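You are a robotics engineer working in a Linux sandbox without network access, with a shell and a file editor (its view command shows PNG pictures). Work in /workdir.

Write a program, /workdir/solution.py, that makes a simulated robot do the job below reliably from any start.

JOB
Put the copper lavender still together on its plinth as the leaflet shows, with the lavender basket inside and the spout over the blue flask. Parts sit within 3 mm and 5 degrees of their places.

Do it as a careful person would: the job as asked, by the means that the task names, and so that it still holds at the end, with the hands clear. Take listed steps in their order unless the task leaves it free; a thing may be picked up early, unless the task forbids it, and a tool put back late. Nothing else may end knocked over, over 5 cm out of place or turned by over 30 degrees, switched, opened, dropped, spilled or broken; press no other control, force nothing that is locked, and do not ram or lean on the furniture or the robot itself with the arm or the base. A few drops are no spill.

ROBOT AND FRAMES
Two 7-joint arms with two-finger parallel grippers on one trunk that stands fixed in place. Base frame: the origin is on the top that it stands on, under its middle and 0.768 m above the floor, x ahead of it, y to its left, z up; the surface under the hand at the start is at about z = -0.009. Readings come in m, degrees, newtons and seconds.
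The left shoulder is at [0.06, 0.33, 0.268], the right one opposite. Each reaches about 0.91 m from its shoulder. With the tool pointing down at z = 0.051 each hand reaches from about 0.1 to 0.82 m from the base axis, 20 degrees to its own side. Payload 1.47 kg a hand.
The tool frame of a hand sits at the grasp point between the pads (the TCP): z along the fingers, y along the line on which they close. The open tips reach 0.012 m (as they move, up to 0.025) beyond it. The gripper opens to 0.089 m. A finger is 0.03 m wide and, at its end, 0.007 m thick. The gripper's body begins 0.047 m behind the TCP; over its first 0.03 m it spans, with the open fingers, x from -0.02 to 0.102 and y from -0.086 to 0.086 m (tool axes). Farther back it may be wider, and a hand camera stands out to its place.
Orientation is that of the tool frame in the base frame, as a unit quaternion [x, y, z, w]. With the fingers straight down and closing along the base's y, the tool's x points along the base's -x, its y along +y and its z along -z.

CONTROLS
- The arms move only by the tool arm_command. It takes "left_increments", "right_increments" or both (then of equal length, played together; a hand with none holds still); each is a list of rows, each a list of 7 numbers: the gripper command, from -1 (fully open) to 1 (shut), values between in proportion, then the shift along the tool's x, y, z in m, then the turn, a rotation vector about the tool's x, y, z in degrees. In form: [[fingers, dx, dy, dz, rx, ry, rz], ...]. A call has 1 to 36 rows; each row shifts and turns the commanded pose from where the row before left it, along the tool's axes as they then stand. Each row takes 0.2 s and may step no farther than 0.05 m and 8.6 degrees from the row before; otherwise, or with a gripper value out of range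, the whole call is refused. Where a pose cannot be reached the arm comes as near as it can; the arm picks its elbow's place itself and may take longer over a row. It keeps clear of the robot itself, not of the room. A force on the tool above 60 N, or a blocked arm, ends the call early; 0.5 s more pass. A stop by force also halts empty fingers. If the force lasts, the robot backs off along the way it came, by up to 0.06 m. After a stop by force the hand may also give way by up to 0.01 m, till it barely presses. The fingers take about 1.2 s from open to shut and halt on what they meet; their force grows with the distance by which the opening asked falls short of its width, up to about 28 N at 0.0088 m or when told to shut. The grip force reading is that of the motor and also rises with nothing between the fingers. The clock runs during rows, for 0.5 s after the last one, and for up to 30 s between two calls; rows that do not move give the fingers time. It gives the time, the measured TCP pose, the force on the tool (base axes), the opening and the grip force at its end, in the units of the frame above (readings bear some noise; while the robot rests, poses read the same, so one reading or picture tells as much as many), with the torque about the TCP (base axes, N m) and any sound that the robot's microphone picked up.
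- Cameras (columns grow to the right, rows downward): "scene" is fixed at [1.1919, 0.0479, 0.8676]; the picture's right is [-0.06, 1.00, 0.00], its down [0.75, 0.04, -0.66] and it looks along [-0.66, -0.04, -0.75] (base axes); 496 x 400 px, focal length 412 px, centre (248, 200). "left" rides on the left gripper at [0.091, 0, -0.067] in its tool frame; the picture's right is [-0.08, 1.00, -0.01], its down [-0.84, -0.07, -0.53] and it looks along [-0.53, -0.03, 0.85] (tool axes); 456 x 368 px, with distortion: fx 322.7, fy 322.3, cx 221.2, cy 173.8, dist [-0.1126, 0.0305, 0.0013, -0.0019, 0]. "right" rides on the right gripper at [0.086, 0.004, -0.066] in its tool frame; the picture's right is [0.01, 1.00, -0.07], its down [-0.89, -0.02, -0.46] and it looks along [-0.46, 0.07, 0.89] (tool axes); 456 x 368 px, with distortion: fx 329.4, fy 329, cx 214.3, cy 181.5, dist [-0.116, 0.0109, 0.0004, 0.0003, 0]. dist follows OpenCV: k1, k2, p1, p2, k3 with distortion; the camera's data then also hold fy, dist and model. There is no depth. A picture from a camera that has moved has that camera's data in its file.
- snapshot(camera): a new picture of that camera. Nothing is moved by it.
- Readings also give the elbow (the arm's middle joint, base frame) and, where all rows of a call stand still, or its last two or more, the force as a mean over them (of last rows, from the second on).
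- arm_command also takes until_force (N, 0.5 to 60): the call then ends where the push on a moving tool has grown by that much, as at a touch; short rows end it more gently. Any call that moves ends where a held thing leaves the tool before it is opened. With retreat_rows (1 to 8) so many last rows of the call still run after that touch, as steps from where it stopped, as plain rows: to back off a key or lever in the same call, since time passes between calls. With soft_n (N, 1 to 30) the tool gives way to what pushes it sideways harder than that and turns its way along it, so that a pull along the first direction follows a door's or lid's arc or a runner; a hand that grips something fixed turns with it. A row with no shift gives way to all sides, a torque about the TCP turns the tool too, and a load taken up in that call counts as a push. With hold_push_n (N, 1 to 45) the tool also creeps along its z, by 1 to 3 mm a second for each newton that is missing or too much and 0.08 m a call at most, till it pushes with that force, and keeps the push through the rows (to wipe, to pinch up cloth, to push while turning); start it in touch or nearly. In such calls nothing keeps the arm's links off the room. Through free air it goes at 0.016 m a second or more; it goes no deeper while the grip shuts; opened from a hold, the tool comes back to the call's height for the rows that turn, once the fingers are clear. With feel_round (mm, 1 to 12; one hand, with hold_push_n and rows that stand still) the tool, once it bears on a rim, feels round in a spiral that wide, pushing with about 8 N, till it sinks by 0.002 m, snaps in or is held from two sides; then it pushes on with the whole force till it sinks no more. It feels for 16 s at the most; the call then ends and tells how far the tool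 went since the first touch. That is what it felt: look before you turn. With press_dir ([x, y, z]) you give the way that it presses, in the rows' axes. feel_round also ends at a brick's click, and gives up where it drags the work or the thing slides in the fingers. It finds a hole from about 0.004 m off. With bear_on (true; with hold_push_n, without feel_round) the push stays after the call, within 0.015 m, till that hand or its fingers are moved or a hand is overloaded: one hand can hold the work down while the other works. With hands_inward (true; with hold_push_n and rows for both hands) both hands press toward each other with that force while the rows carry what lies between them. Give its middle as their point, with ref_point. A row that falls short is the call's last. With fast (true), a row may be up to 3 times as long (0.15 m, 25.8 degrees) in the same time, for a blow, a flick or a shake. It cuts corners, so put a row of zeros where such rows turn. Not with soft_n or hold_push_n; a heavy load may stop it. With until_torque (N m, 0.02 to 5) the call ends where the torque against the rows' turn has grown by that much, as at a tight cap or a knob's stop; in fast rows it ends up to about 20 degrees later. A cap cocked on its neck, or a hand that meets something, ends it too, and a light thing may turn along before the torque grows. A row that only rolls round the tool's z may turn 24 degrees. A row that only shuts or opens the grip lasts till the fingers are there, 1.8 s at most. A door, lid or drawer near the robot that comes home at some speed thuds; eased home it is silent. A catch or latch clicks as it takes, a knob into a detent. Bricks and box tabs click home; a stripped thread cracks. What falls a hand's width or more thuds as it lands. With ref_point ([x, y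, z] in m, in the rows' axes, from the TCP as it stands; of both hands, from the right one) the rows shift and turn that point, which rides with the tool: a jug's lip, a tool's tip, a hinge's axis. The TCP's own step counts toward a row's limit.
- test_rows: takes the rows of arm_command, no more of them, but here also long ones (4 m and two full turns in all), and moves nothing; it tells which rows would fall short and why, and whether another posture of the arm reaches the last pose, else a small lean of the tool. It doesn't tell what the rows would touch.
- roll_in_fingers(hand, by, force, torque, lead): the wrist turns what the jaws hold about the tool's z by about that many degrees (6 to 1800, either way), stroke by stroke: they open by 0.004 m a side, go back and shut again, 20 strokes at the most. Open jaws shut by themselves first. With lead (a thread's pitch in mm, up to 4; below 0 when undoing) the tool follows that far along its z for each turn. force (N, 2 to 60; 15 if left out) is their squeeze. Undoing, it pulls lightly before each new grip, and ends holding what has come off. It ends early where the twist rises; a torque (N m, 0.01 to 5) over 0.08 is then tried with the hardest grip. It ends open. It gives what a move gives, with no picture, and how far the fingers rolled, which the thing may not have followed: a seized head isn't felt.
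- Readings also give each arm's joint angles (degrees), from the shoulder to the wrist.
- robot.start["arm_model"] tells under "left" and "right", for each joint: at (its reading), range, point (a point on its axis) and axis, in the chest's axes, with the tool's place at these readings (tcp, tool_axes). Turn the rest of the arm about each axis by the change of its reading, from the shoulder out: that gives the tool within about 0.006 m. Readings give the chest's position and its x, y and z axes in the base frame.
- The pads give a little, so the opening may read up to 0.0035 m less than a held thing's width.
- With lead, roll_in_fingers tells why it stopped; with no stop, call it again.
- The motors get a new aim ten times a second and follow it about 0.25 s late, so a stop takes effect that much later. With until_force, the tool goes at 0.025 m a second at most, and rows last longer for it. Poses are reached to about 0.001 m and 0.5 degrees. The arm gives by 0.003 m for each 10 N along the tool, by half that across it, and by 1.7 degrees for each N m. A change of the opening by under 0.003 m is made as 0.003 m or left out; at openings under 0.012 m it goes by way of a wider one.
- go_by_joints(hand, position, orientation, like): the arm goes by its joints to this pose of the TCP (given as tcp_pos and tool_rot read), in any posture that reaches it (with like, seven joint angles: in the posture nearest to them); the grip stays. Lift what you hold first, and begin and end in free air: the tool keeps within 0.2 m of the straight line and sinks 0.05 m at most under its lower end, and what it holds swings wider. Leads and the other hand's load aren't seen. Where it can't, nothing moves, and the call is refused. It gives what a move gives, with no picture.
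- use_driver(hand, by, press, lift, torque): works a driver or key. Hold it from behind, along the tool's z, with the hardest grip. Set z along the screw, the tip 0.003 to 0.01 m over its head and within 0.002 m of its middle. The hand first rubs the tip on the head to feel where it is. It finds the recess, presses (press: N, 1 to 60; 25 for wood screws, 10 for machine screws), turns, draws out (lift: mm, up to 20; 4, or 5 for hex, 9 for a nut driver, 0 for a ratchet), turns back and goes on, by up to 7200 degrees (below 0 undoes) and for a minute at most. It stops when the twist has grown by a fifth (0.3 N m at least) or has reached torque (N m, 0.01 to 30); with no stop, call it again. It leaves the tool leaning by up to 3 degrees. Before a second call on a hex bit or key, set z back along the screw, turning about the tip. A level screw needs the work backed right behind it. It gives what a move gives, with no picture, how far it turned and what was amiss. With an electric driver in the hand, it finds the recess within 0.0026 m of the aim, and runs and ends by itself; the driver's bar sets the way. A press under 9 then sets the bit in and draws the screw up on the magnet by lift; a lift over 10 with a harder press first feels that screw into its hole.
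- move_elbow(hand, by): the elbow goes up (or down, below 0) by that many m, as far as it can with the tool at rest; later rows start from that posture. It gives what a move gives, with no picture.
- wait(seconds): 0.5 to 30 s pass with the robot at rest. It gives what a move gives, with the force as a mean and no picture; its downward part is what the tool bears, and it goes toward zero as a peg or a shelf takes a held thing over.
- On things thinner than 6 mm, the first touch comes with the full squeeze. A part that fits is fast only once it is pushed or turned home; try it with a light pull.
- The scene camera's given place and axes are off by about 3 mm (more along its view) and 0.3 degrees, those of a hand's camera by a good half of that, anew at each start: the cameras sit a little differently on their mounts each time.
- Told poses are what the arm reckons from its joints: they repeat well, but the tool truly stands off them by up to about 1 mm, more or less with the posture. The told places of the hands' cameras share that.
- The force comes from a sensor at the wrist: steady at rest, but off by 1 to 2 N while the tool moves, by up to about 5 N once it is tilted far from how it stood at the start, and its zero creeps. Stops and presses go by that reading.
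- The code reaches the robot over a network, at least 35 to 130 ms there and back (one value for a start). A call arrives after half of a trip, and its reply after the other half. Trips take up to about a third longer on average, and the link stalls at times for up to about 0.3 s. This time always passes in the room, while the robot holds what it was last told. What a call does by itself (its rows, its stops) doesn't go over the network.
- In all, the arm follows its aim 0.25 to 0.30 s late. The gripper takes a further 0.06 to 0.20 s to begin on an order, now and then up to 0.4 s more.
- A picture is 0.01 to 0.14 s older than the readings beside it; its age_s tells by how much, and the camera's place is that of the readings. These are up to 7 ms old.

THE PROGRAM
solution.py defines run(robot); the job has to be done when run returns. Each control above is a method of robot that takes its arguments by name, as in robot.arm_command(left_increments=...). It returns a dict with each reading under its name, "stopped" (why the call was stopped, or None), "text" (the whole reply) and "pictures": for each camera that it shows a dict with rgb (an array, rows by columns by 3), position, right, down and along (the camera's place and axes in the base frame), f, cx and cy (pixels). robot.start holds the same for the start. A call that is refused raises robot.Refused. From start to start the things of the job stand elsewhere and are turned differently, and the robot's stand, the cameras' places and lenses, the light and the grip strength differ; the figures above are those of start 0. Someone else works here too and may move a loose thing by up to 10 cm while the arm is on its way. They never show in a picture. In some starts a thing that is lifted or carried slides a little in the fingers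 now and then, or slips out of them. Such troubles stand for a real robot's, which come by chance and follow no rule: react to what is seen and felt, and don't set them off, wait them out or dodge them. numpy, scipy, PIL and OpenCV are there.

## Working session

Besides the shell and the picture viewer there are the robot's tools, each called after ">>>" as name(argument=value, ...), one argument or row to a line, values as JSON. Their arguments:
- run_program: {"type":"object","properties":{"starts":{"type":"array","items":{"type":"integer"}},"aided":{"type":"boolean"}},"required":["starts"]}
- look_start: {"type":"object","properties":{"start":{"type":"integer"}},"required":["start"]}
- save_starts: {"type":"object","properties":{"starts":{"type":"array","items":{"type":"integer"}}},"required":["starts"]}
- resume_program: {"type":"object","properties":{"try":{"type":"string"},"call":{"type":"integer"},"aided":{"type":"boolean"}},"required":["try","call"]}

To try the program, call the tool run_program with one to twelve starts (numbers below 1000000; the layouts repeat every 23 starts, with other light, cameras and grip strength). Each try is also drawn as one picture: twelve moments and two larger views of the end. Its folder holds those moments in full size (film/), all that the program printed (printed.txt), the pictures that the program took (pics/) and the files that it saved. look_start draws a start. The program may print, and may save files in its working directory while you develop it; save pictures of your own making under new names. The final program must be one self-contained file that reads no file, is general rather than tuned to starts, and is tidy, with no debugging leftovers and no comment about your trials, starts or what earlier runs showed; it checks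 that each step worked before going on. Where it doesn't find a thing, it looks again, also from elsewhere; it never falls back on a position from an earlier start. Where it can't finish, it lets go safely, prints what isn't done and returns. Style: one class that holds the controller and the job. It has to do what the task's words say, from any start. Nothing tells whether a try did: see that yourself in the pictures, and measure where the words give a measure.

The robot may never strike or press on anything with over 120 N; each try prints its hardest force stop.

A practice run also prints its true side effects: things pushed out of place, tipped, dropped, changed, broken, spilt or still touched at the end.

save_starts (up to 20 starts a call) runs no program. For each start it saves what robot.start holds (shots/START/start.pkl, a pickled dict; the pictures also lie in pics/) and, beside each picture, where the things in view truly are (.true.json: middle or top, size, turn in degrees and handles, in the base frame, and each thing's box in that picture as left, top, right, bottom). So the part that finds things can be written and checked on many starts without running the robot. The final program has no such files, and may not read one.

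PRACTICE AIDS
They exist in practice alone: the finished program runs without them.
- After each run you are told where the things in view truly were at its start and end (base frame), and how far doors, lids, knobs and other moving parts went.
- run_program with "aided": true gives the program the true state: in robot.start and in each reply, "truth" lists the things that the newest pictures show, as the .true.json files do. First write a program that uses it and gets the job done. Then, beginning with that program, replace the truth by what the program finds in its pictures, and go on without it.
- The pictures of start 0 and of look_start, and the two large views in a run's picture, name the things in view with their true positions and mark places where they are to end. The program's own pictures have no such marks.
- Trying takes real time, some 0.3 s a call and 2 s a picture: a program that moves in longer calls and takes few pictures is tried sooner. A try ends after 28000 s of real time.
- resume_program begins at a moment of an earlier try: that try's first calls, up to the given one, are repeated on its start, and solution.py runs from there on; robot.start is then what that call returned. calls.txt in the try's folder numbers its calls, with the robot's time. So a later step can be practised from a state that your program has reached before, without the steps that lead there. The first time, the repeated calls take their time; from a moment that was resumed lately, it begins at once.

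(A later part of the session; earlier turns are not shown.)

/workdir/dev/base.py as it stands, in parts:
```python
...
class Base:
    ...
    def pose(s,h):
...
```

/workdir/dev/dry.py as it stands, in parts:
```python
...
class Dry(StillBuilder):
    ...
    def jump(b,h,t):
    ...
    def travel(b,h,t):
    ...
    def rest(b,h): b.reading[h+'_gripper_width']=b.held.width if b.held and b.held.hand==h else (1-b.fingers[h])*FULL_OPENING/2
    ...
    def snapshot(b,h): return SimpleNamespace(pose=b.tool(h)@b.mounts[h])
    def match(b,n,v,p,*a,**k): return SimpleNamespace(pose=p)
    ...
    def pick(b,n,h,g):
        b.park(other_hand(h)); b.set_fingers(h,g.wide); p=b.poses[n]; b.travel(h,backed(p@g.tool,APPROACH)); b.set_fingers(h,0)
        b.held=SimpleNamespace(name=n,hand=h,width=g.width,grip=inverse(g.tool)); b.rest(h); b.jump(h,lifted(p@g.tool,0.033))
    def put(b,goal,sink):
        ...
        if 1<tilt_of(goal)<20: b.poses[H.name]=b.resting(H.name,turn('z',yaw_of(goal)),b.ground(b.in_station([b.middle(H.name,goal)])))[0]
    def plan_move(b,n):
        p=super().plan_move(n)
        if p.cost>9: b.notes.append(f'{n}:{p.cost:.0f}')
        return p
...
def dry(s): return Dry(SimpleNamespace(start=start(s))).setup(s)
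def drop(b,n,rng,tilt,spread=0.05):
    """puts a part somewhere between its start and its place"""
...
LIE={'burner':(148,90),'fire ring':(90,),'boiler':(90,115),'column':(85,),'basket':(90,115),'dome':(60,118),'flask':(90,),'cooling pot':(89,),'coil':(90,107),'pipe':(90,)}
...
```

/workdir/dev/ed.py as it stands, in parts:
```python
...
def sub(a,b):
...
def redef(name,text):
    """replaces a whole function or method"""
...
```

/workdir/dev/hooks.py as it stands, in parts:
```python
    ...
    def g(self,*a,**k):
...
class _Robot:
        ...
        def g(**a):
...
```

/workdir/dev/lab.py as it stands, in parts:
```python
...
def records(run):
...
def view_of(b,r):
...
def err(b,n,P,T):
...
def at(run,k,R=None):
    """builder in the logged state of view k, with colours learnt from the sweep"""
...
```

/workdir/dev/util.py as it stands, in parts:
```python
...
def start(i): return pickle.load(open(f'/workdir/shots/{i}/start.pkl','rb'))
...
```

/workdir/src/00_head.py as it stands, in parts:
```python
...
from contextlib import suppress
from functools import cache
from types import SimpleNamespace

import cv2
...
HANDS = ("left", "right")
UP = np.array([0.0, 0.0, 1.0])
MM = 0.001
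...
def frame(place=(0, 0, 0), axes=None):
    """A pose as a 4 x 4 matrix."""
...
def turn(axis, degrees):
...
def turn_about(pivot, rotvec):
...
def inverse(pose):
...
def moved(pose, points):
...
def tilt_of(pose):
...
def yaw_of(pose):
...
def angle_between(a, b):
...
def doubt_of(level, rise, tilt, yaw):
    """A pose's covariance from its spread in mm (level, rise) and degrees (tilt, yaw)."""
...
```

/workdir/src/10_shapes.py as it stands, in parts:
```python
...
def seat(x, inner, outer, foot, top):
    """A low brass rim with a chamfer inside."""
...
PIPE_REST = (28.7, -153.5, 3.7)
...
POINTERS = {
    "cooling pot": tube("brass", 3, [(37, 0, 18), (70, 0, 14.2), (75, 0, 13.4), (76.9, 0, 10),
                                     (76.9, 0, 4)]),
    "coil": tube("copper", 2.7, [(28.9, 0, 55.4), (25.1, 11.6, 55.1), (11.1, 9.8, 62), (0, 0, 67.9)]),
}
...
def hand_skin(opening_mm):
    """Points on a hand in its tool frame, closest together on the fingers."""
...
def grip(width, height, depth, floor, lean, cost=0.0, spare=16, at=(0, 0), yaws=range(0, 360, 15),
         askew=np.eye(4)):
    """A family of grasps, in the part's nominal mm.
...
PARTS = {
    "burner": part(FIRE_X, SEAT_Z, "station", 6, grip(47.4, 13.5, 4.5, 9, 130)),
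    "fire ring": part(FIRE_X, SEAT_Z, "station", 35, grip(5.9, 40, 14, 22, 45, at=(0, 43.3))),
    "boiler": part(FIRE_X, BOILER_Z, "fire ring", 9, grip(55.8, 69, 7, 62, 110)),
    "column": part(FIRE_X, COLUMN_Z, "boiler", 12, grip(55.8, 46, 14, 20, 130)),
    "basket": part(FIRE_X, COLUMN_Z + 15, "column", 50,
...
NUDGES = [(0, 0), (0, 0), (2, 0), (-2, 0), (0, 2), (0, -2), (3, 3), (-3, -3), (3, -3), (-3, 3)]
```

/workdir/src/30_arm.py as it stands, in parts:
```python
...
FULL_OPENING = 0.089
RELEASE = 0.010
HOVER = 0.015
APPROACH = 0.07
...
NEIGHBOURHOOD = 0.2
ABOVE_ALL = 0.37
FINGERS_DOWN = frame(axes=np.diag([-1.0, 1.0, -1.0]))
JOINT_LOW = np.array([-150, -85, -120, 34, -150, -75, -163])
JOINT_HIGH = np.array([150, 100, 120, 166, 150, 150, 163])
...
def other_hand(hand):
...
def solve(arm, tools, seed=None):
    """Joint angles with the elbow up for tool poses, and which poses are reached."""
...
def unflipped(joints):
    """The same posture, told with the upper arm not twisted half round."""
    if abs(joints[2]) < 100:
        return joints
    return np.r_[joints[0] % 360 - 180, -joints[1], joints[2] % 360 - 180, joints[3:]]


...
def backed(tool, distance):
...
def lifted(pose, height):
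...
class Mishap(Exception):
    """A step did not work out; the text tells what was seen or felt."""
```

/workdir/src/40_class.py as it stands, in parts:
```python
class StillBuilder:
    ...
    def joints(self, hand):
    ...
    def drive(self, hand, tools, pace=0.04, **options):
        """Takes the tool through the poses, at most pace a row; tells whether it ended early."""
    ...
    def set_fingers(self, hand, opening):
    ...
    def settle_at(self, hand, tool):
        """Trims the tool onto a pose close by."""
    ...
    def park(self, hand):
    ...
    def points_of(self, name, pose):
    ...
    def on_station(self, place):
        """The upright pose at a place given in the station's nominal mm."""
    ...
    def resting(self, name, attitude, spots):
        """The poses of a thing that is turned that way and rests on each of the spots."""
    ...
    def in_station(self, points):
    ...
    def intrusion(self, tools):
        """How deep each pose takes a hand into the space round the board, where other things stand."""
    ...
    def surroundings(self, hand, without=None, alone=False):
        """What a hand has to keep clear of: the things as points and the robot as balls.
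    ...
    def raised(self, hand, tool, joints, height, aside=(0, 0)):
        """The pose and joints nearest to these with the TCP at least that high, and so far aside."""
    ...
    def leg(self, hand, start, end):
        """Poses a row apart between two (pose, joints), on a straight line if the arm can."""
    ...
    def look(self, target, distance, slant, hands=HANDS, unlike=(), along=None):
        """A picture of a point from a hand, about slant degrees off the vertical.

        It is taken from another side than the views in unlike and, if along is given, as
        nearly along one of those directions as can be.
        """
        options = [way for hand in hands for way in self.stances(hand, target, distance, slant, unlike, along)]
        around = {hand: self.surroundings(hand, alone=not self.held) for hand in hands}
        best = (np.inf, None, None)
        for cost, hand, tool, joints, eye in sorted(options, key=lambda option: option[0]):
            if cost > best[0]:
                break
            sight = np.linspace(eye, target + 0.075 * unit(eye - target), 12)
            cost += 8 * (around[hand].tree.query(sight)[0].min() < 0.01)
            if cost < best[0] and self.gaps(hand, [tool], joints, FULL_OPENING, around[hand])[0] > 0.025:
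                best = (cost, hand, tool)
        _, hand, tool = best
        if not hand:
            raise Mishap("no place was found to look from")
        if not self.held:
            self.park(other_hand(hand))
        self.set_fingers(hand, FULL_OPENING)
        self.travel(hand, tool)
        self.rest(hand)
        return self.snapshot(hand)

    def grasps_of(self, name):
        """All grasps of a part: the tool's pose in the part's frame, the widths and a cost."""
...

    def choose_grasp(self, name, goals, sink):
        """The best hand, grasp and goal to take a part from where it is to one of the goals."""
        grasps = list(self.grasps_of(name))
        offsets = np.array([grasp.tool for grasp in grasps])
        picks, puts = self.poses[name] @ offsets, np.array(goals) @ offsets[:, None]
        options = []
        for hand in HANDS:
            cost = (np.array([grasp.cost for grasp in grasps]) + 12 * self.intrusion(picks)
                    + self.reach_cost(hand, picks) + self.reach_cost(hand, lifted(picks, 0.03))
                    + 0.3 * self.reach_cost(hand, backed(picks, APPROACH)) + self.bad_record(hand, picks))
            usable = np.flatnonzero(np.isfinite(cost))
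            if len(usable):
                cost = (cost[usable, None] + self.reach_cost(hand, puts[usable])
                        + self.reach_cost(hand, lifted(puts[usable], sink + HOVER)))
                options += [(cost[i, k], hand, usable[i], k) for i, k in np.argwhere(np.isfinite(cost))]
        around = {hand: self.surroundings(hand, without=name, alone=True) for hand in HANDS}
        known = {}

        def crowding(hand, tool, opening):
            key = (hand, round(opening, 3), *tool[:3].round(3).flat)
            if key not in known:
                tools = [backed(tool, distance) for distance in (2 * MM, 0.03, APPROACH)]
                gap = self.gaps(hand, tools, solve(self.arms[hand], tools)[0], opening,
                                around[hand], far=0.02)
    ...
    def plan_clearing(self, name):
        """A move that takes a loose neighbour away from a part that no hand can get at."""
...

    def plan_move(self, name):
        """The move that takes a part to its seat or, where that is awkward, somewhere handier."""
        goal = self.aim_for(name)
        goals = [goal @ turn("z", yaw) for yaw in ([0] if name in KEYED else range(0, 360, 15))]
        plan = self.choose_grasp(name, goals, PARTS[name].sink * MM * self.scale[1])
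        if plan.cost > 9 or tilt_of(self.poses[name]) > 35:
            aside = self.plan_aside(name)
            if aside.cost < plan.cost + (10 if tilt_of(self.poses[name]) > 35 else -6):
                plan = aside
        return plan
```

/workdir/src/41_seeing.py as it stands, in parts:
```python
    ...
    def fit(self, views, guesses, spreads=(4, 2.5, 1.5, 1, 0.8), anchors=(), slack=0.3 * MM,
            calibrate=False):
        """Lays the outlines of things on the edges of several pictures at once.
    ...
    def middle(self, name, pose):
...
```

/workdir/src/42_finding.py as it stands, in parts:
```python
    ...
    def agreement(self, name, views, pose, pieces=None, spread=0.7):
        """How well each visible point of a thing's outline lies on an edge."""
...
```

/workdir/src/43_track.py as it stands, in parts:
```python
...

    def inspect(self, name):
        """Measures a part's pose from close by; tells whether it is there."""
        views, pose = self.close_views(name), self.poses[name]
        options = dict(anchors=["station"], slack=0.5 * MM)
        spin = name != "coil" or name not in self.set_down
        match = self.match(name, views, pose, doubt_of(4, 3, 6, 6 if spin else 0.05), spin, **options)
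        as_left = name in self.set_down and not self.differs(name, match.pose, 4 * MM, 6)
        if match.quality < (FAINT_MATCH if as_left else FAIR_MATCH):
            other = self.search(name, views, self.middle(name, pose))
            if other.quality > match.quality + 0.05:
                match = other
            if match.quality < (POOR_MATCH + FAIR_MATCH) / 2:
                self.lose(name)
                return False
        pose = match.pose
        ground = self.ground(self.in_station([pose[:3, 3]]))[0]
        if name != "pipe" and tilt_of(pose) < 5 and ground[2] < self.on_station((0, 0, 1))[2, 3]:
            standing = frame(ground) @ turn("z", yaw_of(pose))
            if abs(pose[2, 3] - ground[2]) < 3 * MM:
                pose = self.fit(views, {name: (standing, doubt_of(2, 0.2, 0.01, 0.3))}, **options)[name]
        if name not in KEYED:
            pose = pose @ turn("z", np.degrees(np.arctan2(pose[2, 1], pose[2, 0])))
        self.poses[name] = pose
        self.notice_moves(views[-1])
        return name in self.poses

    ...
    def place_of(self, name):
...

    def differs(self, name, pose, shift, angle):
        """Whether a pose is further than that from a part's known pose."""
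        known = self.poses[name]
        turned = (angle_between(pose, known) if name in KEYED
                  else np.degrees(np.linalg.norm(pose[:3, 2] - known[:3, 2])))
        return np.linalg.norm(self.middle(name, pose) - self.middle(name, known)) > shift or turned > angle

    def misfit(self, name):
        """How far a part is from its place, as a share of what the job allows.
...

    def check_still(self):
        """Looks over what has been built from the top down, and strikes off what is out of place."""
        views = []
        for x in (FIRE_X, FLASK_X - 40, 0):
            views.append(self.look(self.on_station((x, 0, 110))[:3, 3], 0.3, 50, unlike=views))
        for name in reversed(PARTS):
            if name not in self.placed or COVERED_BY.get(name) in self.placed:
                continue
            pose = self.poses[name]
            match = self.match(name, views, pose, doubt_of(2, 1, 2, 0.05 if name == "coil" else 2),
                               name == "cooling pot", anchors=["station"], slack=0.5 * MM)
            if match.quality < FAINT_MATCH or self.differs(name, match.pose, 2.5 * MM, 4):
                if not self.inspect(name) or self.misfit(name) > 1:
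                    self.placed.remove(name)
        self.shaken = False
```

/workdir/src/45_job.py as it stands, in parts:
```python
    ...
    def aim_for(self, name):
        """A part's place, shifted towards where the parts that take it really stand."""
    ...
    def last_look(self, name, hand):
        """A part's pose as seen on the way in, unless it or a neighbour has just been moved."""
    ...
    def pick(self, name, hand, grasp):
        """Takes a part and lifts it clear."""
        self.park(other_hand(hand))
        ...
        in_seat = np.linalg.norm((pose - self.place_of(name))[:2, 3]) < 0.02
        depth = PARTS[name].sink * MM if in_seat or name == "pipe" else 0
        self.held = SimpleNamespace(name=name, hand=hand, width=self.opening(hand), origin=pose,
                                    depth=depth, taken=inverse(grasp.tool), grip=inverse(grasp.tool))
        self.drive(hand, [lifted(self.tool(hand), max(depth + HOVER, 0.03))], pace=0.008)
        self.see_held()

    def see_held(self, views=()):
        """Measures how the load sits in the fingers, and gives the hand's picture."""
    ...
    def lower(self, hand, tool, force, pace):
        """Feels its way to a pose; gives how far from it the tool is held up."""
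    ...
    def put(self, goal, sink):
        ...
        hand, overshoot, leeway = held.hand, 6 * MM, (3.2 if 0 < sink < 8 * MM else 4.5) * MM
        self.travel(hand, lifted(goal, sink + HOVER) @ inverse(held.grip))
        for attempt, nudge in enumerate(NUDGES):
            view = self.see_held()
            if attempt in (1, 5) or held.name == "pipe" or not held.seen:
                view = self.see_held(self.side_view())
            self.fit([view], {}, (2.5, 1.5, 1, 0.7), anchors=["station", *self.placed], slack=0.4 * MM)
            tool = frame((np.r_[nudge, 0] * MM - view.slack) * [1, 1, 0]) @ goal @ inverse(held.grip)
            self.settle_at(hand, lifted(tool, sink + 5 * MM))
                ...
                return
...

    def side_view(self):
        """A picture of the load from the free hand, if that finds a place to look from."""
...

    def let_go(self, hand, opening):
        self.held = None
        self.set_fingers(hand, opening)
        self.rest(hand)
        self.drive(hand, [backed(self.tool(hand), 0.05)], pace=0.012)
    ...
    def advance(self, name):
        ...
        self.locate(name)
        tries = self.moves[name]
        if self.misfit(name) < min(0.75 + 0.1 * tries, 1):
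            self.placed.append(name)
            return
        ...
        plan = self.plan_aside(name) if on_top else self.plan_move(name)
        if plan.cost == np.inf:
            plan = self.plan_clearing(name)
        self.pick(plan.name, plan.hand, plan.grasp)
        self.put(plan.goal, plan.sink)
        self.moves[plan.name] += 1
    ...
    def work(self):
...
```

View /workdir/v/a.png

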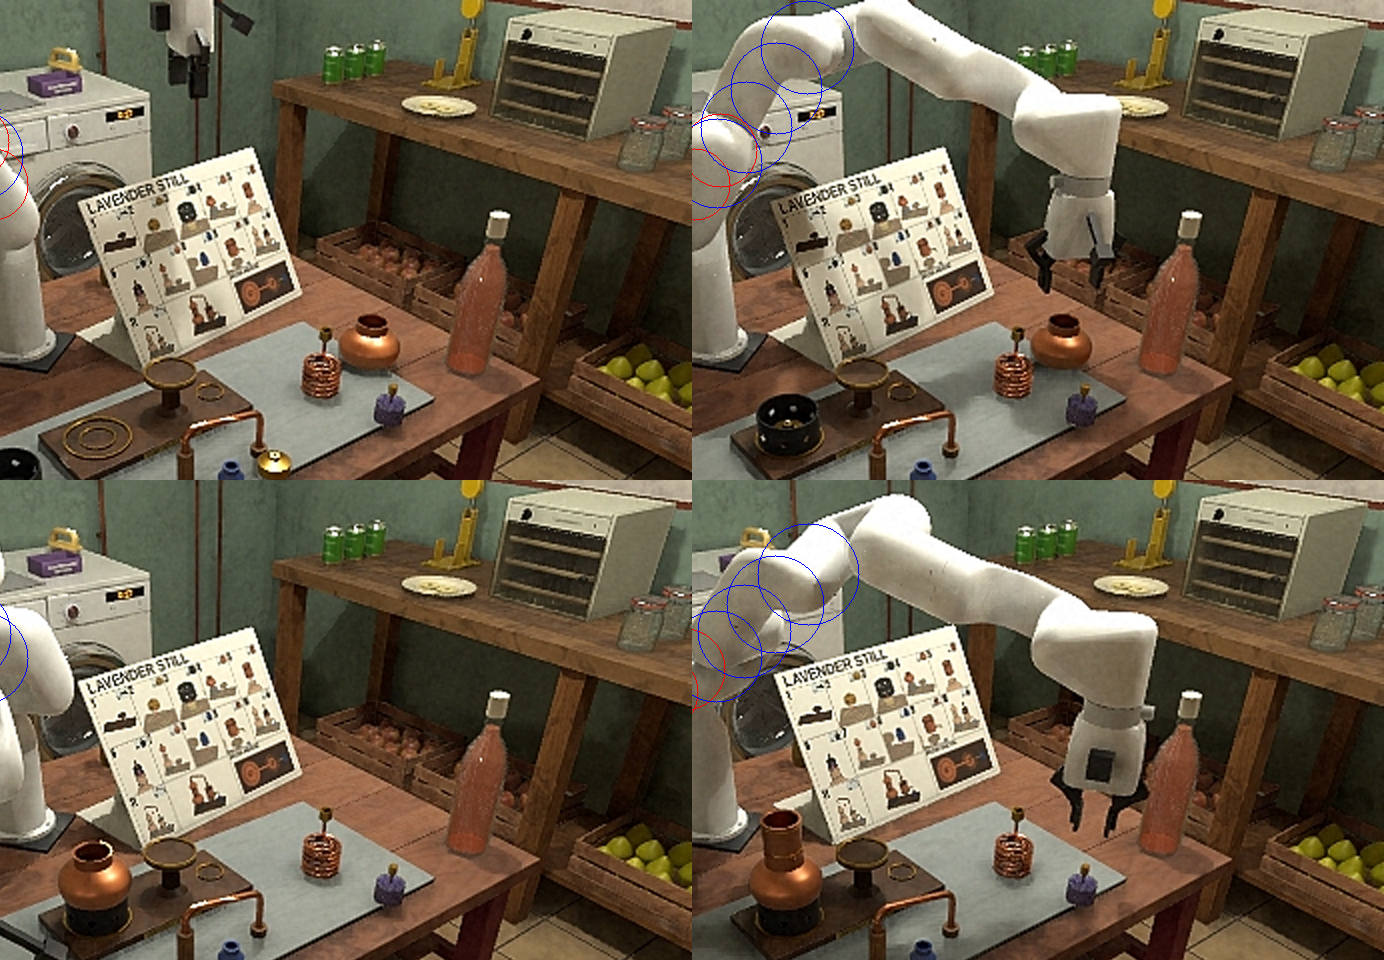

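```bash
cd /workdir/dev && cat > e6.py <<'E'
from ed import *
sub('''        if not self.held:
            self.park(other_hand(hand))
        self.set_fingers(hand, FULL_OPENING)
''','''        if not self.held:
            self.park(other_hand(hand))
        if abs(self.reading[hand + "_joint angles"][2]) > TWISTED:
            self.park(hand)
        self.set_fingers(hand, FULL_OPENING)
''')
sub("    if abs(joints[2]) < 100:","    if abs(joints[2]) < TWISTED:")
sub("ABOVE_ALL = 0.37\n","ABOVE_ALL = 0.37\nTWISTED = 100\n")
redef('route','''
    def ways(self, hand, start, end):
        """Poses and joints along ways between two (pose, joints): low ones first, then detours."""
        ends = np.array([start[0], end[0]])
        lowest = ends[:, 2, 3].min()
        shapes = [(height, (0, 0), (0, 0)) for height in np.arange(lowest, lowest + 0.45, 0.035)]
        for height in np.linspace(lowest, 0.5, 90):
            backwards = -ends[:, :2, 2] * np.clip(height - ends[:, 2:3, 3], 0, 0.3)
            slanted, scattered = self.chance.integers(2, size=(2, 2, 1))
            shapes.append((height, *self.chance.normal(slanted * backwards, scattered * 0.06)))
        for height, first, last in shapes:
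            stops = [start, self.raised(hand, *start, height, first), self.raised(hand, *end, height, last), end]
            legs = [self.leg(hand, a, b) for a, b in zip(stops, stops[1:]) if a[0] is not b[0]]
            yield [np.concatenate([[origin], *column]) for origin, column in zip(start, zip(*legs))]

    def clearance(self, hand):
        """A function that gives the gaps at rows of poses and joints, for a hand as it is now."""
        around, load = self.surroundings(hand), None
        opening = max(self.opening(hand), (1 - self.fingers[hand]) * FULL_OPENING / 2)
        if self.held and self.held.hand == hand:
            load = self.points_of(self.held.name, self.held.grip)[::3]
        return lambda tools, joints: self.gaps(hand, tools, joints, opening, around, load, 0.025)

    def route(self, hand, tool):
        """The poses along the lowest clear way to a pose; none if there is no such way."""
        (joints,), (reached,) = solve(self.arms[hand], [tool])
        if not reached:
            return []
        gaps_at, ends = self.clearance(hand), np.array([self.tool(hand), tool])
        end_gaps = gaps_at(ends, [self.joints(hand), joints])

        def room(tools, postures):
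            """The gap at each pose as a share of the gap wanted, which is less near a tight end."""
            from_ends = np.linalg.norm(tools[:, None, :3, 3] - ends[:, :3, 3], axis=2)
            wanted = np.clip(np.min(0.8 * end_gaps + 0.12 * from_ends, 1), 0.002, 0.022)
            granted = np.max(self.intrusion(ends) * (from_ends < 0.2), 1) + 0.02
            gaps = gaps_at(tools, postures)
            return np.minimum(gaps / wanted, 1) - 3 * (self.intrusion(tools) - granted).clip(0, 0.12), gaps

        best = (0.35, [])
        for count, way in enumerate(self.ways(hand, (ends[0], self.joints(hand)), (tool, joints))):
            shares, gaps = room(*way)
            tight = np.flatnonzero(gaps[:-1] + gaps[1:] < 0.045)
            if shares.min() > best[0] and len(tight):
                between = [np.concatenate(np.linspace(row[tight], row[tight + 1], 5)[1:-1]) for row in way]
                shares = np.r_[shares, room(*between)[0]]
            best = max(best, (shares.min(), way[0][1:]), key=lambda option: option[0])
            if best[0] > 0.995 - 0.0025 * count:
                break
        return best[1]

    def way_out(self, hand):
        """The poses by which a load leaves its spot: straight up, or backwards from under something."""
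        tool, gaps_at = self.tool(hand), self.clearance(hand)
        clear = lifted(tool, 8 * MM)
        ways = [np.linspace(clear, end, 9)[1:] for end in (lifted(clear, APPROACH), backed(clear, APPROACH))]
        up, back = (gaps_at(way, solve(self.arms[hand], way)[0]).min() for way in ways)
        return [clear, ways[1][-1]] if up < 6 * MM and back > up + MM else [lifted(tool, 0.03)]
''')
sub('''        self.drive(hand, [lifted(self.tool(hand), max(depth + HOVER, 0.03))], pace=0.008)
''','''        self.drive(hand, [lifted(self.tool(hand), depth + HOVER)] if depth else self.way_out(hand), pace=0.008)
''')
sub('''        depth = PARTS[name].sink * MM if in_seat or name == "pipe" else 0
''','''        depth = PARTS[name].sink * MM if in_seat or (name == "pipe" and tilt_of(pose) < 35) else 0
''')
E
python3 e6.py; sed -i 's/b.rest(h); b.jump(h,lifted(p@g.tool,0.033))/b.rest(h); b.jump(h,p@g.tool); w=b.way_out(h); b.jump(h,w[-1]); b.notes+=["back:"+n]*(len(w)>1)/' dry.py; cat > g6.py <<'E'
from lab import *
import os
out={}
for run in sorted(os.listdir('/workdir/runs')):
    if run[:3] not in('012','013','014') or run=='012_start11': continue
    R=records(run+'/')
    for k,r in enumerate(R):
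        if r['tag'] in('see_held:cooling pot','see_held:coil') and r['held']:
            b,_=at(run,k,R); h=b.held; v=view_of(b,r); tool=b.tool(h.hand); t=r['truth'][h.name]
            if np.linalg.norm(b.middle(h.name,tool@h.grip)-t['centre'])>.04: continue
            o=[err(b,h.name,tool@h.grip,r['truth'])[4]]
            for ys in (1,3):
                axes=np.kron(np.diag([MM,np.radians(1)]),tool[:3,:3])*np.array([1,.4,1.5,.5,1.5,.05]); a=np.r_[0,0,0,(tool@h.grip)[:3,2]]*np.radians(ys)
                m=b.match(h.name,[v],tool@h.grip,axes@axes.T+np.outer(a,a),slack=1e-5); o.append(err(b,h.name,m.pose,r['truth'])[4])
            m=b.match(h.name,[v],tool@h.grip,axes@axes.T,slack=1e-5); ys=np.arange(-15,15.1,.5)
            sc=[np.sum(b.agreement(h.name,[v],m.pose@turn('z',y),[POINTERS[h.name]],1.2)-.2) for y in ys]
            o+=[err(b,h.name,m.pose@turn('z',ys[np.argmax(sc)]),r['truth'])[4],max(sc),sc[30],Rotation.from_matrix(FINGERS_DOWN[:3,:3]@h.grip[:3,:3]).as_euler('zyx',degrees=True)[0]]
            out.setdefault(h.name,[]).append(f"{run[2:3]}/{run[9:]} {np.round(o[:4],1)} {np.int32(o[4:])}")
for n in out:
    print(n)
    for i in range(0,len(out[n]),2): print('  ',*[x.ljust(55) for x in out[n][i:i+2]])
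E
python3 g6.py
```

```text
cooling pot
   2/0 [-0.1  0.7  0.7  0.7] [ 38  37 150]                 2/0 [0.5 0.7 0.7 0.6] [ 39  39 150]                    
   2/1 [-0.4 -1.2 -1.2 -1.1] [  40   37 -134]              2/1 [-0.8 -1.1 -1.1 -0.9] [  30   30 -135]             
   2/14 [ 0.6  0.6  1.7 -7.9] [  0   0 -59]                2/14 [-0.1 -0.1 -0.4 -8.1] [  0   0 -60]               
   2/15 [0.3 3.4 3.8 0.8] [ 24  17 120]                    2/15 [-0.5  1.9  2.   0.2] [ 30  28 120]               
   2/15 [0.7 1.4 1.5 1. ] [ 31  28 120]                    2/15 [1.  2.2 2.3 1.6] [ 27  24 120]                   
   2/15 [0.9 2.3 2.3 1.5] [ 30  28 120]                    2/15 [1.  2.1 2.2 1.5] [ 31  28 120]                   
   2/8 [-0.5 -0.3 -0.3 -0.2] [ 33  32 -89]                 2/8 [ 0.  -0.4 -0.5 -0.6] [ 24  24 -90]                
   3/13 [-0.1 -2.5 -2.8 -0.6] [ 36  34 -89]                3/13 [0.7 0.1 0.1 0.3] [ 31  27 -90]                   
   3/17 [ 0.4 -0.6 -0.6 -0.3] [  40   35 -134]             3/17 [-0.8 -0.7 -0.7 -0.8] [  34   34 -135]            
   3/2 [0.4 1.3 1.4 1.2] [ 24  16 105]                     3/2 [-0.6  0.2  0.3 -0.2] [ 28  26 105]                
   3/21 [0.9 0.2 0.2 0.3] [15 15 59]                       3/21 [0.3 0.6 0.6 0.4] [ 6  6 59]                      
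   3/21 [-0.5 -0.6 -0.6 -0.5] [  38   38 -150]             3/21 [0.1 0.1 0.1 0.1] [  20   20 -150]                
   3/3 [-0.1 -2.6 -2.7 -2.7] [  28   -7 -119]              3/3 [-0.4 -3.3 -3.4 -3.2] [  31   -9 -119]             
   3/3 [ 0.3 -2.9 -2.9 -3.3] [  22   15 -120]              3/5 [1.1 0.3 6.1 0.5] [27 27 59]                       
   3/5 [4.1 0.4 0.2 0.6] [11  4 59]                        3/5 [-0.  -0.9 -0.9 -0.4] [  44   44 -150]             
   3/5 [-0.7 -1.  -1.1 -0.8] [  24   24 -150]              4/24 [-0.5 -0.9 -0.9 -0.7] [  45   45 -134]            
   4/24 [-0.6 -0.5 -0.5 -0.6] [  39   39 -135]             4/27 [-0.4 -1.  -1.  -0.6] [ 46  40 -90]               
   4/27 [ 3.   6.2  7.1 -4.9] [ 26  19 -90]                4/39 [-0.5 -0.3 -0.3 -0.5] [30 30 59]                  
   4/39 [-0.5 -0.4 -0.4 -0.4] [16 16 60]                   4/39 [-0.6 -0.8 -0.8 -0.7] [  43   43 -164]            
   4/39 [-0.7 -0.8 -0.8 -0.8] [  25   25 -165]             4/54 [-0.3 -0.4 -0.4 -0.3] [ 38  38 -89]               
   4/54 [-0.2  0.7  0.7  0.4] [ 32  32 -90]                4/57 [-0.3 -1.  -1.  -0.5] [  38   38 -134]            
   4/57 [-3.9 -0.4 -0.4 -0.3] [  25    2 -135]             4/6 [-0.2 -3.7 -4.8 -0.1] [  16   15 -104]             
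   4/6 [-0.2 -2.1 -2.7 -0.1] [  25   21 -104]              4/6 [-0.2 -2.1 -2.7 -0.1] [  26   21 -104]             
   4/60 [0.5 0.4 0.4 0.5] [ 32  32 135]                    4/60 [1.2 0.7 0.7 0.7] [ 16  14 134]                   
   4/9 [-0.5 -4.2 -7.  -1.2] [ 20  16 -89]                 4/9 [-0.6 -0.6 -0.6 -0.6] [ 34  33 -89]                
coil
   2/0 [2.1 0.7 0.6 0.6] [ 19  17 165]                     2/0 [1.6 2.7 4.2 1.6] [  9   9 164]                    
   2/1 [-63.2 -63.7 -66.3 -77.7] [   7    2 -104]          2/1 [-63.6 -64.6 -67.6 -69.6] [   7    5 -105]         
   2/14 [ 0.6 -0.9  7.3 -1.9] [  10    9 -164]             2/14 [ 0.8 -0.8 -1.2 -0.2] [   8    8 -165]            
   2/14 [ 0.8 -1.6 -2.   5.3] [   9    8 -165]             2/15 [2.4 1.8 1.3 1.9] [  5   5 -75]                   
   2/15 [ 2.1  2.1 -5.6 -5.4] [  1   0 -75]                2/8 [-1.8 -2.5 -2.9 -3.3] [  6   4 -75]                
   2/8 [-1.2 -0.6  0.2  9.3] [  4   0 -75]                 3/13 [1.  0.2 0.2 0.5] [  19   18 -179]                
   3/13 [0.6 1.3 5.7 3.7] [ 10   9 179]                    3/17 [0.4 0.3 0.3 1.4] [  11   11 -119]                
   3/17 [ 0.2 -0.8 -1.5 11.2] [   4    2 -120]             3/2 [ 0.6 -0.3 -0.4  0. ] [  17   16 -179]             
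   3/2 [ 0.7 -0.1 -0.3  1.1] [ 13  13 179]                 3/21 [-0.2 -0.5 -0.5 -0.2] [  16   16 -179]            
   3/21 [ 0.6 -1.7  3.4 -1.4] [ 10   9 179]                3/3 [ 0.8 -0.1 -0.1  0.2] [  13   13 -179]             
   3/3 [ 0.2  1.   3.  10.2] [  6   3 179]                 3/5 [1.4 0.3 8.1 8.9] [  10    9 -119]                 
   3/5 [2.2 0.8 9.8 9.7] [  10    6 -120]                  4/24 [ 0.9 -1.5 -2.8  1.9] [  6   6 -75]               
   4/24 [0.4 2.5 3.9 7.9] [  3   0 -75]                    4/27 [ 0.5 -0.1 -0.3  0.5] [  16   16 -164]            
   4/27 [-0.1  0.4  0.4 -0. ] [  13   13 -165]             4/39 [ 0.3 -0.  -0.1 -0.2] [  13   12 -164]            
   4/39 [0.6 0.1 0.3 4.1] [  11   10 -165]                 4/39 [  0.4   0.8   1.3 -14.1] [   5    3 -104]        
   4/39 [ -0.1   1.   -8.3 -13.1] [   4    1 -104]         4/54 [ 2.8  1.3  0.8 -0.2] [  9   6 -75]               
   4/54 [ 1.8  4.2  6.8 -7.2] [  2   1 -75]                4/57 [2.7 3.1 3.8 3.7] [   5    5 -104]                
   4/57 [3.3 3.8 4.3 1.8] [   9    7 -104]                 4/6 [ 0.7 -0.7 -0.8  0.1] [ 17  16 165]                
   4/6 [0.9 0.5 4.9 3.4] [  8   7 164]                     4/60 [  1.4   2.    2.3 -13.6] [  6   5 -89]           
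   4/60 [ 1.4  1.6  2.8 12.9] [  5   4 -89]                4/9 [ 2.6  2.8  3.  -5.3] [  1  -1 -75]                
   4/9 [  2.6   2.7   4.9 -12.4] [  3   0 -75]            
```

```bash
cd /workdir/dev && cat > e7.py <<'E'
from ed import *
sub('[(28.9, 0, 55.4), (25.1, 11.6, 55.1), (11.1, 9.8, 62), (0, 0, 67.9)]','[(28.9, 0.5, 55.4), (24.9, 12, 55.1), (10.9, 10, 62), (0, 0, 67.9)]')
sub('''        tries = self.moves[name]
        if self.misfit(name) < min(0.75 + 0.1 * tries, 1):
''','''        if self.sits_well(name):
''')
sub('''    def check_still(self):''','''    def sits_well(self, name):
        """Whether a part is in its place with a margin, which shrinks with each try at it."""
        tries = self.moves[name]
        spout_off = abs(yaw_of(inverse(self.place_of(name)) @ self.poses[name])) * (name == "cooling pot")
        return self.misfit(name) < min(0.75 + 0.1 * tries, 1) and spout_off < 1.2 + 0.8 * tries

    def check_still(self):''')
sub('''        pose = match.pose
        ground = self.ground(self.in_station([pose[:3, 3]]))[0]
        if name != "pipe" and tilt_of(pose) < 5 and ground[2] < self.on_station((0, 0, 1))[2, 3]:
            standing = frame(ground) @ turn("z", yaw_of(pose))
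            if abs(pose[2, 3] - ground[2]) < 3 * MM:
                pose = self.fit(views, {name: (standing, doubt_of(2, 0.2, 0.01, 0.3))}, **options)[name]
''','''        pose, flat = match.pose, self.levelled(name, match.pose)
        if not self.differs(name, flat, *((5 * MM, 9) if name == "pipe" else (3 * MM, 5)), known=pose):
            pose = self.fit(views, {name: (flat, doubt_of(2, 0.2, 0.01, 0.3))}, **options)[name]
''')
sub('''    def inspect(self, name):''','''    def levelled(self, name, pose):
        """The nearest pose in which a part stands, or the pipe lies, flat on the board or the table."""
        axis = pose[:3, 1 if name == "pipe" else 2]
        attitude = turn_about(np.zeros(3), np.cross(axis * np.sign(axis[2]), UP)) @ frame(axes=pose[:3, :3])
        spot = self.ground(self.in_station([self.middle(name, pose)]))
        spot[:, 2] = min(spot[0, 2], self.poses["station"][2, 3])
        return self.resting(name, attitude, spot)[0]

    def inspect(self, name):''')
sub('''    def differs(self, name, pose, shift, angle):
        """Whether a pose is further than that from a part's known pose."""
        known = self.poses[name]
''','''    def differs(self, name, pose, shift, angle, known=None):
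        """Whether a pose is further than that from a part's known pose."""
        known = self.poses[name] if known is None else known
''')
sub('''        self.travel(hand, lifted(goal, sink + HOVER) @ inverse(held.grip))
        for attempt, nudge in enumerate(NUDGES):
            view = self.see_held()
''','''        self.travel(hand, lifted(goal, sink + HOVER) @ inverse(held.grip))
        for attempt, nudge in enumerate(NUDGES):
            before, view = held.grip, self.see_held()
            if angle_between(before, held.grip) > 4:
                self.straighten(goal, sink)
                view = self.see_held()
''')
sub('''    def side_view(self):''','''    def straighten(self, goal, sink):
        """Turns the hand to make up for a load that has turned in it, if there is room for that."""
        held = self.held
        tools = [backed(goal @ inverse(held.grip), 3 * MM)]
        joints, (reached,) = solve(self.arms[held.hand], tools)
        gap = self.gaps(held.hand, tools, joints, held.width + RELEASE, self.surroundings(held.hand))[0]
        if not reached or gap < 2 * MM:
            raise Mishap(f"the {held.name} has turned in the fingers")
        self.travel(held.hand, lifted(goal, sink + HOVER) @ inverse(held.grip))

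    def side_view(self):''')
# handover
sub('''    def choose_grasp(self, name, goals, sink):
        """The best hand, grasp and goal to take a part from where it is to one of the goals."""
        grasps = list(self.grasps_of(name))
        offsets = np.array([grasp.tool for grasp in grasps])
        picks, puts = self.poses[name] @ offsets, np.array(goals) @ offsets[:, None]
        options = []
        for hand in HANDS:''','''    def choose_grasp(self, name, goals, sink, hands=HANDS, origin=None, suits=None):
        """The best hand, grasp and goal to take a part from where it is to one of the goals."""
        grasps = list(filter(suits, self.grasps_of(name)))
        offsets = np.array([grasp.tool for grasp in grasps])
        picks = (self.poses[name] if origin is None else origin) @ offsets
        puts = np.array(goals) @ offsets[:, None]
        options = []
        for hand in hands:''')
sub("around = {hand: self.surroundings(hand, without=name, alone=True) for hand in HANDS}","around = {hand: self.surroundings(hand, without=name, alone=True) for hand in hands}")
sub('''    def plan_move(self, name):''','''    def plan_handover(self):
        """Two moves that take the fallen pipe by its long leg, and by the other hand to its seat."""
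        pairs = []
        for (giver, lean), yaw in product((("left", 50), ("right", -50)), (0, 180)):
            meeting = frame(MEETING) @ turn("x", lean) @ turn("z", yaw)
            pairs.append([
                self.choose_grasp("pipe", [meeting], 0, [giver], suits=lambda grasp: (
                    grasp.tool[0, 3] > 0.055 and abs(grasp.tool[1, 2]) > 0.75)),
                self.choose_grasp("pipe", [self.aim_for("pipe")], PARTS["pipe"].sink * MM, [other_hand(giver)],
                                  meeting, lambda grasp: grasp.tool[0, 2] > 0.3 and grasp.cost < 6)])
        return min(pairs, key=lambda pair: pair[0].cost + pair[1].cost)

    def plan_move(self, name):''')
sub("from functools import cache\n","from functools import cache\nfrom itertools import product\n")
sub("TWISTED = 100\n","TWISTED = 100\nMEETING = (0.45, 0, 0.38)\n")
redef('pick','''
    def take_hold(self, name, hand, grasp, pose):
        """Goes in from close by and closes the fingers on a part; gives the record of the hold."""
        tool = pose @ grasp.tool
        if self.lower(hand, tool, 8, pace=0.005) > 3 * MM:
            self.shunned.append((hand, tool))
            raise Mishap(f"the hand met something on its way to the {name}")
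        self.settle_at(hand, tool)
        self.set_fingers(hand, 0)
        self.rest(hand)
        if abs(self.opening(hand) - grasp.width) > 4.5 * MM:
            self.shunned.append((hand, tool))
            self.let_go(hand, grasp.wide)
            raise Mishap(f"the fingers did not close on the {name} as they should")
        in_seat = np.linalg.norm((pose - self.place_of(name))[:2, 3]) < 0.02
        depth = PARTS[name].sink * MM if in_seat or (name == "pipe" and tilt_of(pose) < 35) else 0
        return SimpleNamespace(name=name, hand=hand, width=self.opening(hand), origin=pose, depth=depth,
                               taken=inverse(grasp.tool), grip=inverse(grasp.tool))

    def pick(self, name, hand, grasp):
        """Takes a part and lifts it clear."""
        self.park(other_hand(hand))
        self.set_fingers(hand, grasp.wide)
        self.travel(hand, backed(self.poses[name] @ grasp.tool, APPROACH))
        self.held = self.take_hold(name, hand, grasp, self.last_look(name, hand))
        way = [lifted(self.tool(hand), self.held.depth + HOVER)] if self.held.depth else self.way_out(hand)
        self.drive(hand, way, pace=0.008)
        self.see_held()

    def hand_over(self, meeting, grasp):
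        """Passes the load to the other hand, high above the work."""
        held, taker = self.held, other_hand(self.held.hand)
        self.travel(held.hand, meeting @ inverse(held.grip))
        self.set_fingers(taker, 0.05)
        self.travel(taker, backed(meeting @ grasp.tool, 0.15))
        self.rest(taker)
        self.see_held([self.snapshot(taker)])
        try:
            self.drive(taker, [backed(self.poses[held.name] @ grasp.tool, APPROACH)], pace=0.02)
            self.held = self.take_hold(held.name, taker, grasp, self.poses[held.name])
            self.held.origin, self.held.depth = self.on_station(PIPE_REST), PARTS["pipe"].sink * MM
            self.let_go(held.hand, 0.04)
        finally:
            free = other_hand(self.held.hand) if self.held else taker
            self.drive(free, [backed(self.tool(free), 0.1)], pace=0.02)
            self.park(free)
''')
sub('''    def let_go(self, hand, opening):
        self.held = None
''','''    def let_go(self, hand, opening):
        if self.held and self.held.hand == hand:
            self.held = None
''')
sub('''        if plan.cost == np.inf:
            plan = self.plan_clearing(name)
        self.pick(plan.name, plan.hand, plan.grasp)
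''','''        first = plan
        if name == "pipe" and plan.cost > 9 and not on_top:
            first, plan = min(self.plan_handover(), (plan, plan), key=lambda pair: pair[0].cost + pair[1].cost)
        if first.cost + plan.cost == np.inf:
            first = plan = self.plan_clearing(name)
        self.pick(first.name, first.hand, first.grasp)
        if first is not plan:
            self.hand_over(first.goal, plan.grasp)
''')
E
python3 e7.py; python3 - <<'E'
s=open('dry.py').read()
s=s.replace("    def plan_move(b,n):","""    def hand_over(b,m,g):
        H=b.held; t=other_hand(H.hand); b.travel(H.hand,m@inverse(H.grip)); b.travel(t,backed(m@g.tool,.15)); b.jump(t,m@g.tool); b.set_fingers(t,0)
        b.held=SimpleNamespace(name='pipe',hand=t,width=g.width,grip=inverse(g.tool)); b.rest(t)
        b.notes.append(f'handover:{H.hand} gap {cKDTree(moved(b.tool(t),hand_skin(50))).query(moved(b.tool(H.hand),hand_skin(10)))[0].min():.3f}')
        b.jump(H.hand,backed(b.tool(H.hand),.15)); b.park(H.hand)
    def plan_move(b,n):""")
open('dry.py','w').write(s)
E
export OMP_NUM_THREADS=1 OPENBLAS_NUM_THREADS=1;  (timeout 560 python3 dry.py lying 0 23 pipe > /tmp/a.txt 2>&1 &  timeout 560 python3 dry.py shuffle 0 16 > /tmp/b.txt 2>&1; wait); cat /tmp/a.txt /tmp/b.txt | cut -c1-200
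```

```text
0 pipe [607  46   8] [ 0.3 -0.9  0. ] pipe:inf MISHAP no way was found to take hold of the pipe FAIL:pipe 8s
1 pipe [544 -33  10] [-0.1 -1.   0. ] pipe:18 aside:pipe/0 11s
2 pipe [536 -59   8] [-0.6  0.8  0. ] pipe:inf MISHAP no way was found to take hold of the pipe FAIL:pipe 12s
3 pipe [527 -58  12] [ 0.9 -0.5  0. ] pipe:16 handover:right gap 0.027 7s
4 pipe [636 -42  13] [-0.2 -1.   0. ] pipe:16 handover:right gap 0.027 7s
5 pipe [ 538 -112   14] [-0.2  1.   0. ] pipe:inf MISHAP no way was found to take hold of the pipe FAIL:pipe 11s
6 pipe [480 -29  11] [ 0.3 -1.   0. ] pipe:inf MISHAP no way was found to take hold of the pipe FAIL:pipe 9s
7 pipe [ 570 -105    7] [-0.3  0.9  0. ] pipe:inf MISHAP no way was found to take hold of the pipe FAIL:pipe 10s
8 pipe [535 -39  16] [0.6 0.8 0. ] pipe:inf MISHAP no way was found to take hold of the pipe FAIL:pipe 11s
9 pipe [578  -9  13] [-1.  -0.3  0. ] pipe:18 handover:left gap 0.034 NOROUTE:left[562  47 552]>[320 520 420] 13s
10 pipe [602   0  15] [-1.   0.1  0. ] pipe:16 handover:right gap 0.027 11s
11 pipe [ 599 -161   14] [0.2 1.  0. ] pipe:inf MISHAP no way was found to take hold of the pipe FAIL:pipe 15s
12 pipe [639  90  11] [ 0.5 -0.9  0. ] pipe:18 handover:left gap 0.027 8s
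13 pipe [ 568 -145   16] [-1.  -0.2  0. ] pipe:14 handover:left gap 0.004 NOROUTE:left[517  -5 577]>[320 520 420] 11s
14 pipe [667  63  11] [ 0. -1.  0.] pipe:inf handover:left gap 0.027 11s
15 pipe [ 571 -156   14] [-0.4  0.9  0. ] pipe:inf MISHAP no way was found to take hold of the pipe FAIL:pipe 12s
16 pipe [481  24  10] [1.  0.3 0. ] pipe:inf MISHAP no way was found to take hold of the pipe FAIL:pipe 10s
17 pipe [ 662 -102    7] [ 0.7 -0.7  0. ] pipe:inf MISHAP no way was found to take hold of the pipe FAIL:pipe 7s
18 pipe [ 595 -258   13] [ 0.3 -0.9  0. ] pipe:inf MISHAP no way was found to take hold of the pipe FAIL:pipe 7s
19 pipe [630  32  12] [-0.9 -0.4  0. ] pipe:18 12s
20 pipe [641  45  11] [ 0.6 -0.8  0. ] pipe:inf MISHAP no way was found to take hold of the pipe FAIL:pipe 7s
21 pipe [429  73   9] [ 1.  -0.3  0. ] pipe:18 aside:pipe/0 10s
22 pipe [675 -70  13] [-0.4 -0.9  0. ] pipe:16 handover:left gap 0.005 9s
0 [] 979 21s
1 [] 1035 29s
2 [] 1065 back:basket 31s
3 [] 991 back:dome back:cooling pot 26s
4 [] 957 back:flask 27s
5 [] 1039 back:cooling pot 34s
6 [] 973 27s
7 [] 1000 21s
8 [] 1061 back:flask 28s
9 ['unshuffled'] 1152 column:inf aside:cooling pot/0 FAR:column[0.32 0.32] back:column 43s
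10 [] 1024 24s
11 [] 1047 21s
12 [] 977 18s
13 [] 1048 back:column 24s
14 [] 942 18s
15 [] 1127 back:column 20s
```

```bash
cd /workdir/dev && cat > g3.py <<'E'
from dry import *
for s in (0,2,5,6,11,16,17,18):
    rng=np.random.default_rng(s); b=dry(s%23); n='pipe'
    for o in list(PARTS)[:-1]: b.poses[o]=b.place_of(o); b.placed.append(o)
    b.poses[n]=P=drop(b,n,rng,rng.choice(LIE[n]))
    G=[g for g in b.grasps_of(n) if g.tool[0,3]>.055 and abs(g.tool[1,2])>.99]; O=np.array([g.tool for g in G]); picks=P@O
    print(s,len(G),'face',P[2,1].round(),np.int32(b.in_station(moved(P,[[.067,0,.045]]))[0]))
    for h,lean in zip(HANDS,(50,-50)):
        ar=b.surroundings(h,without=n,alone=True); J,ok=solve(b.arms[h],picks)
        for i in np.flatnonzero(picks[:,2,2]<-.8):
            o=[]
            for yaw in (0,180):
                t=frame(MEETING)@turn('x',lean)@turn('z',yaw)@O[i]; j,k=solve(b.arms[h],[t])
                if t[2,2]<0: o+=[t[:3,2].round(1),k[0],j[0].round().astype(int),round(b.gaps(h,[t],j,.02,ar)[0]*1000)]
            print('  ',h,ok[i],round(b.gaps(h,[backed(picks[i],.002)],J[i],G[i].wide,ar)[0]*1000,1),'cam',O[i][2,0].round(),*(o if s<3 else []))
E
python3 g3.py
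```

```text
0 4 face 1.0 [ 128 -167    5]
   left True 1.1 cam 1.0 [-0.  -0.6 -0.8] True [ 21   5   4  91  38  70 -74] 40
   left True 1.1 cam -1.0 [-0.  -0.6 -0.8] True [ 21   5   4  91  38  70 106] 40
   right True 1.1 cam 1.0 [ 0.   0.6 -0.8] True [ 31 -19   3 116  38  63 -68] 40
   right True 1.1 cam -1.0 [ 0.   0.6 -0.8] True [ 31 -19   3 116  38  63 112] 40
2 4 face 1.0 [ -72 -125    5]
   left False -12.3 cam 1.0 [-0.  -0.6 -0.8] True [ 21   4   4  91  38  70 -74] 40
   left True -11.0 cam -1.0 [-0.  -0.6 -0.8] True [ 21   4   4  91  38  70 106] 40
   right True 0.9 cam 1.0 [ 0.   0.6 -0.8] True [ 31 -19   3 116  38  64 -68] 40
   right True 1.2 cam -1.0 [ 0.   0.6 -0.8] True [ 31 -19   3 116  38  64 112] 40
5 4 face 1.0 [ -75 -120    5]
   left True -17.6 cam 1.0
   left True -17.5 cam -1.0
   right True 1.5 cam 1.0
   right True 1.5 cam -1.0
6 4 face 1.0 [  25 -169    5]
   left True 1.4 cam 1.0
   left True 1.4 cam -1.0
   right True 1.4 cam 1.0
   right True 1.4 cam -1.0
11 4 face 1.0 [ 44 -94   5]
   left True 0.7 cam 1.0
   left True 0.7 cam -1.0
   right True 0.7 cam 1.0
   right True 0.7 cam -1.0
16 4 face 1.0 [  60 -108    5]
   left True -1.0 cam 1.0
   left True -1.0 cam -1.0
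   right True 2.4 cam 1.0
   right True 2.4 cam -1.0
17 4 face -1.0 [ -54 -120    5]
   left False -43.1 cam -1.0
   left False -40.2 cam 1.0
   right True -14.9 cam -1.0
   right True -14.8 cam 1.0
18 4 face 1.0 [ -63 -213    5]
   left False -32.1 cam 1.0
   left False -32.1 cam -1.0
   right True 3.2 cam 1.0
   right True 3.2 cam -1.0
```

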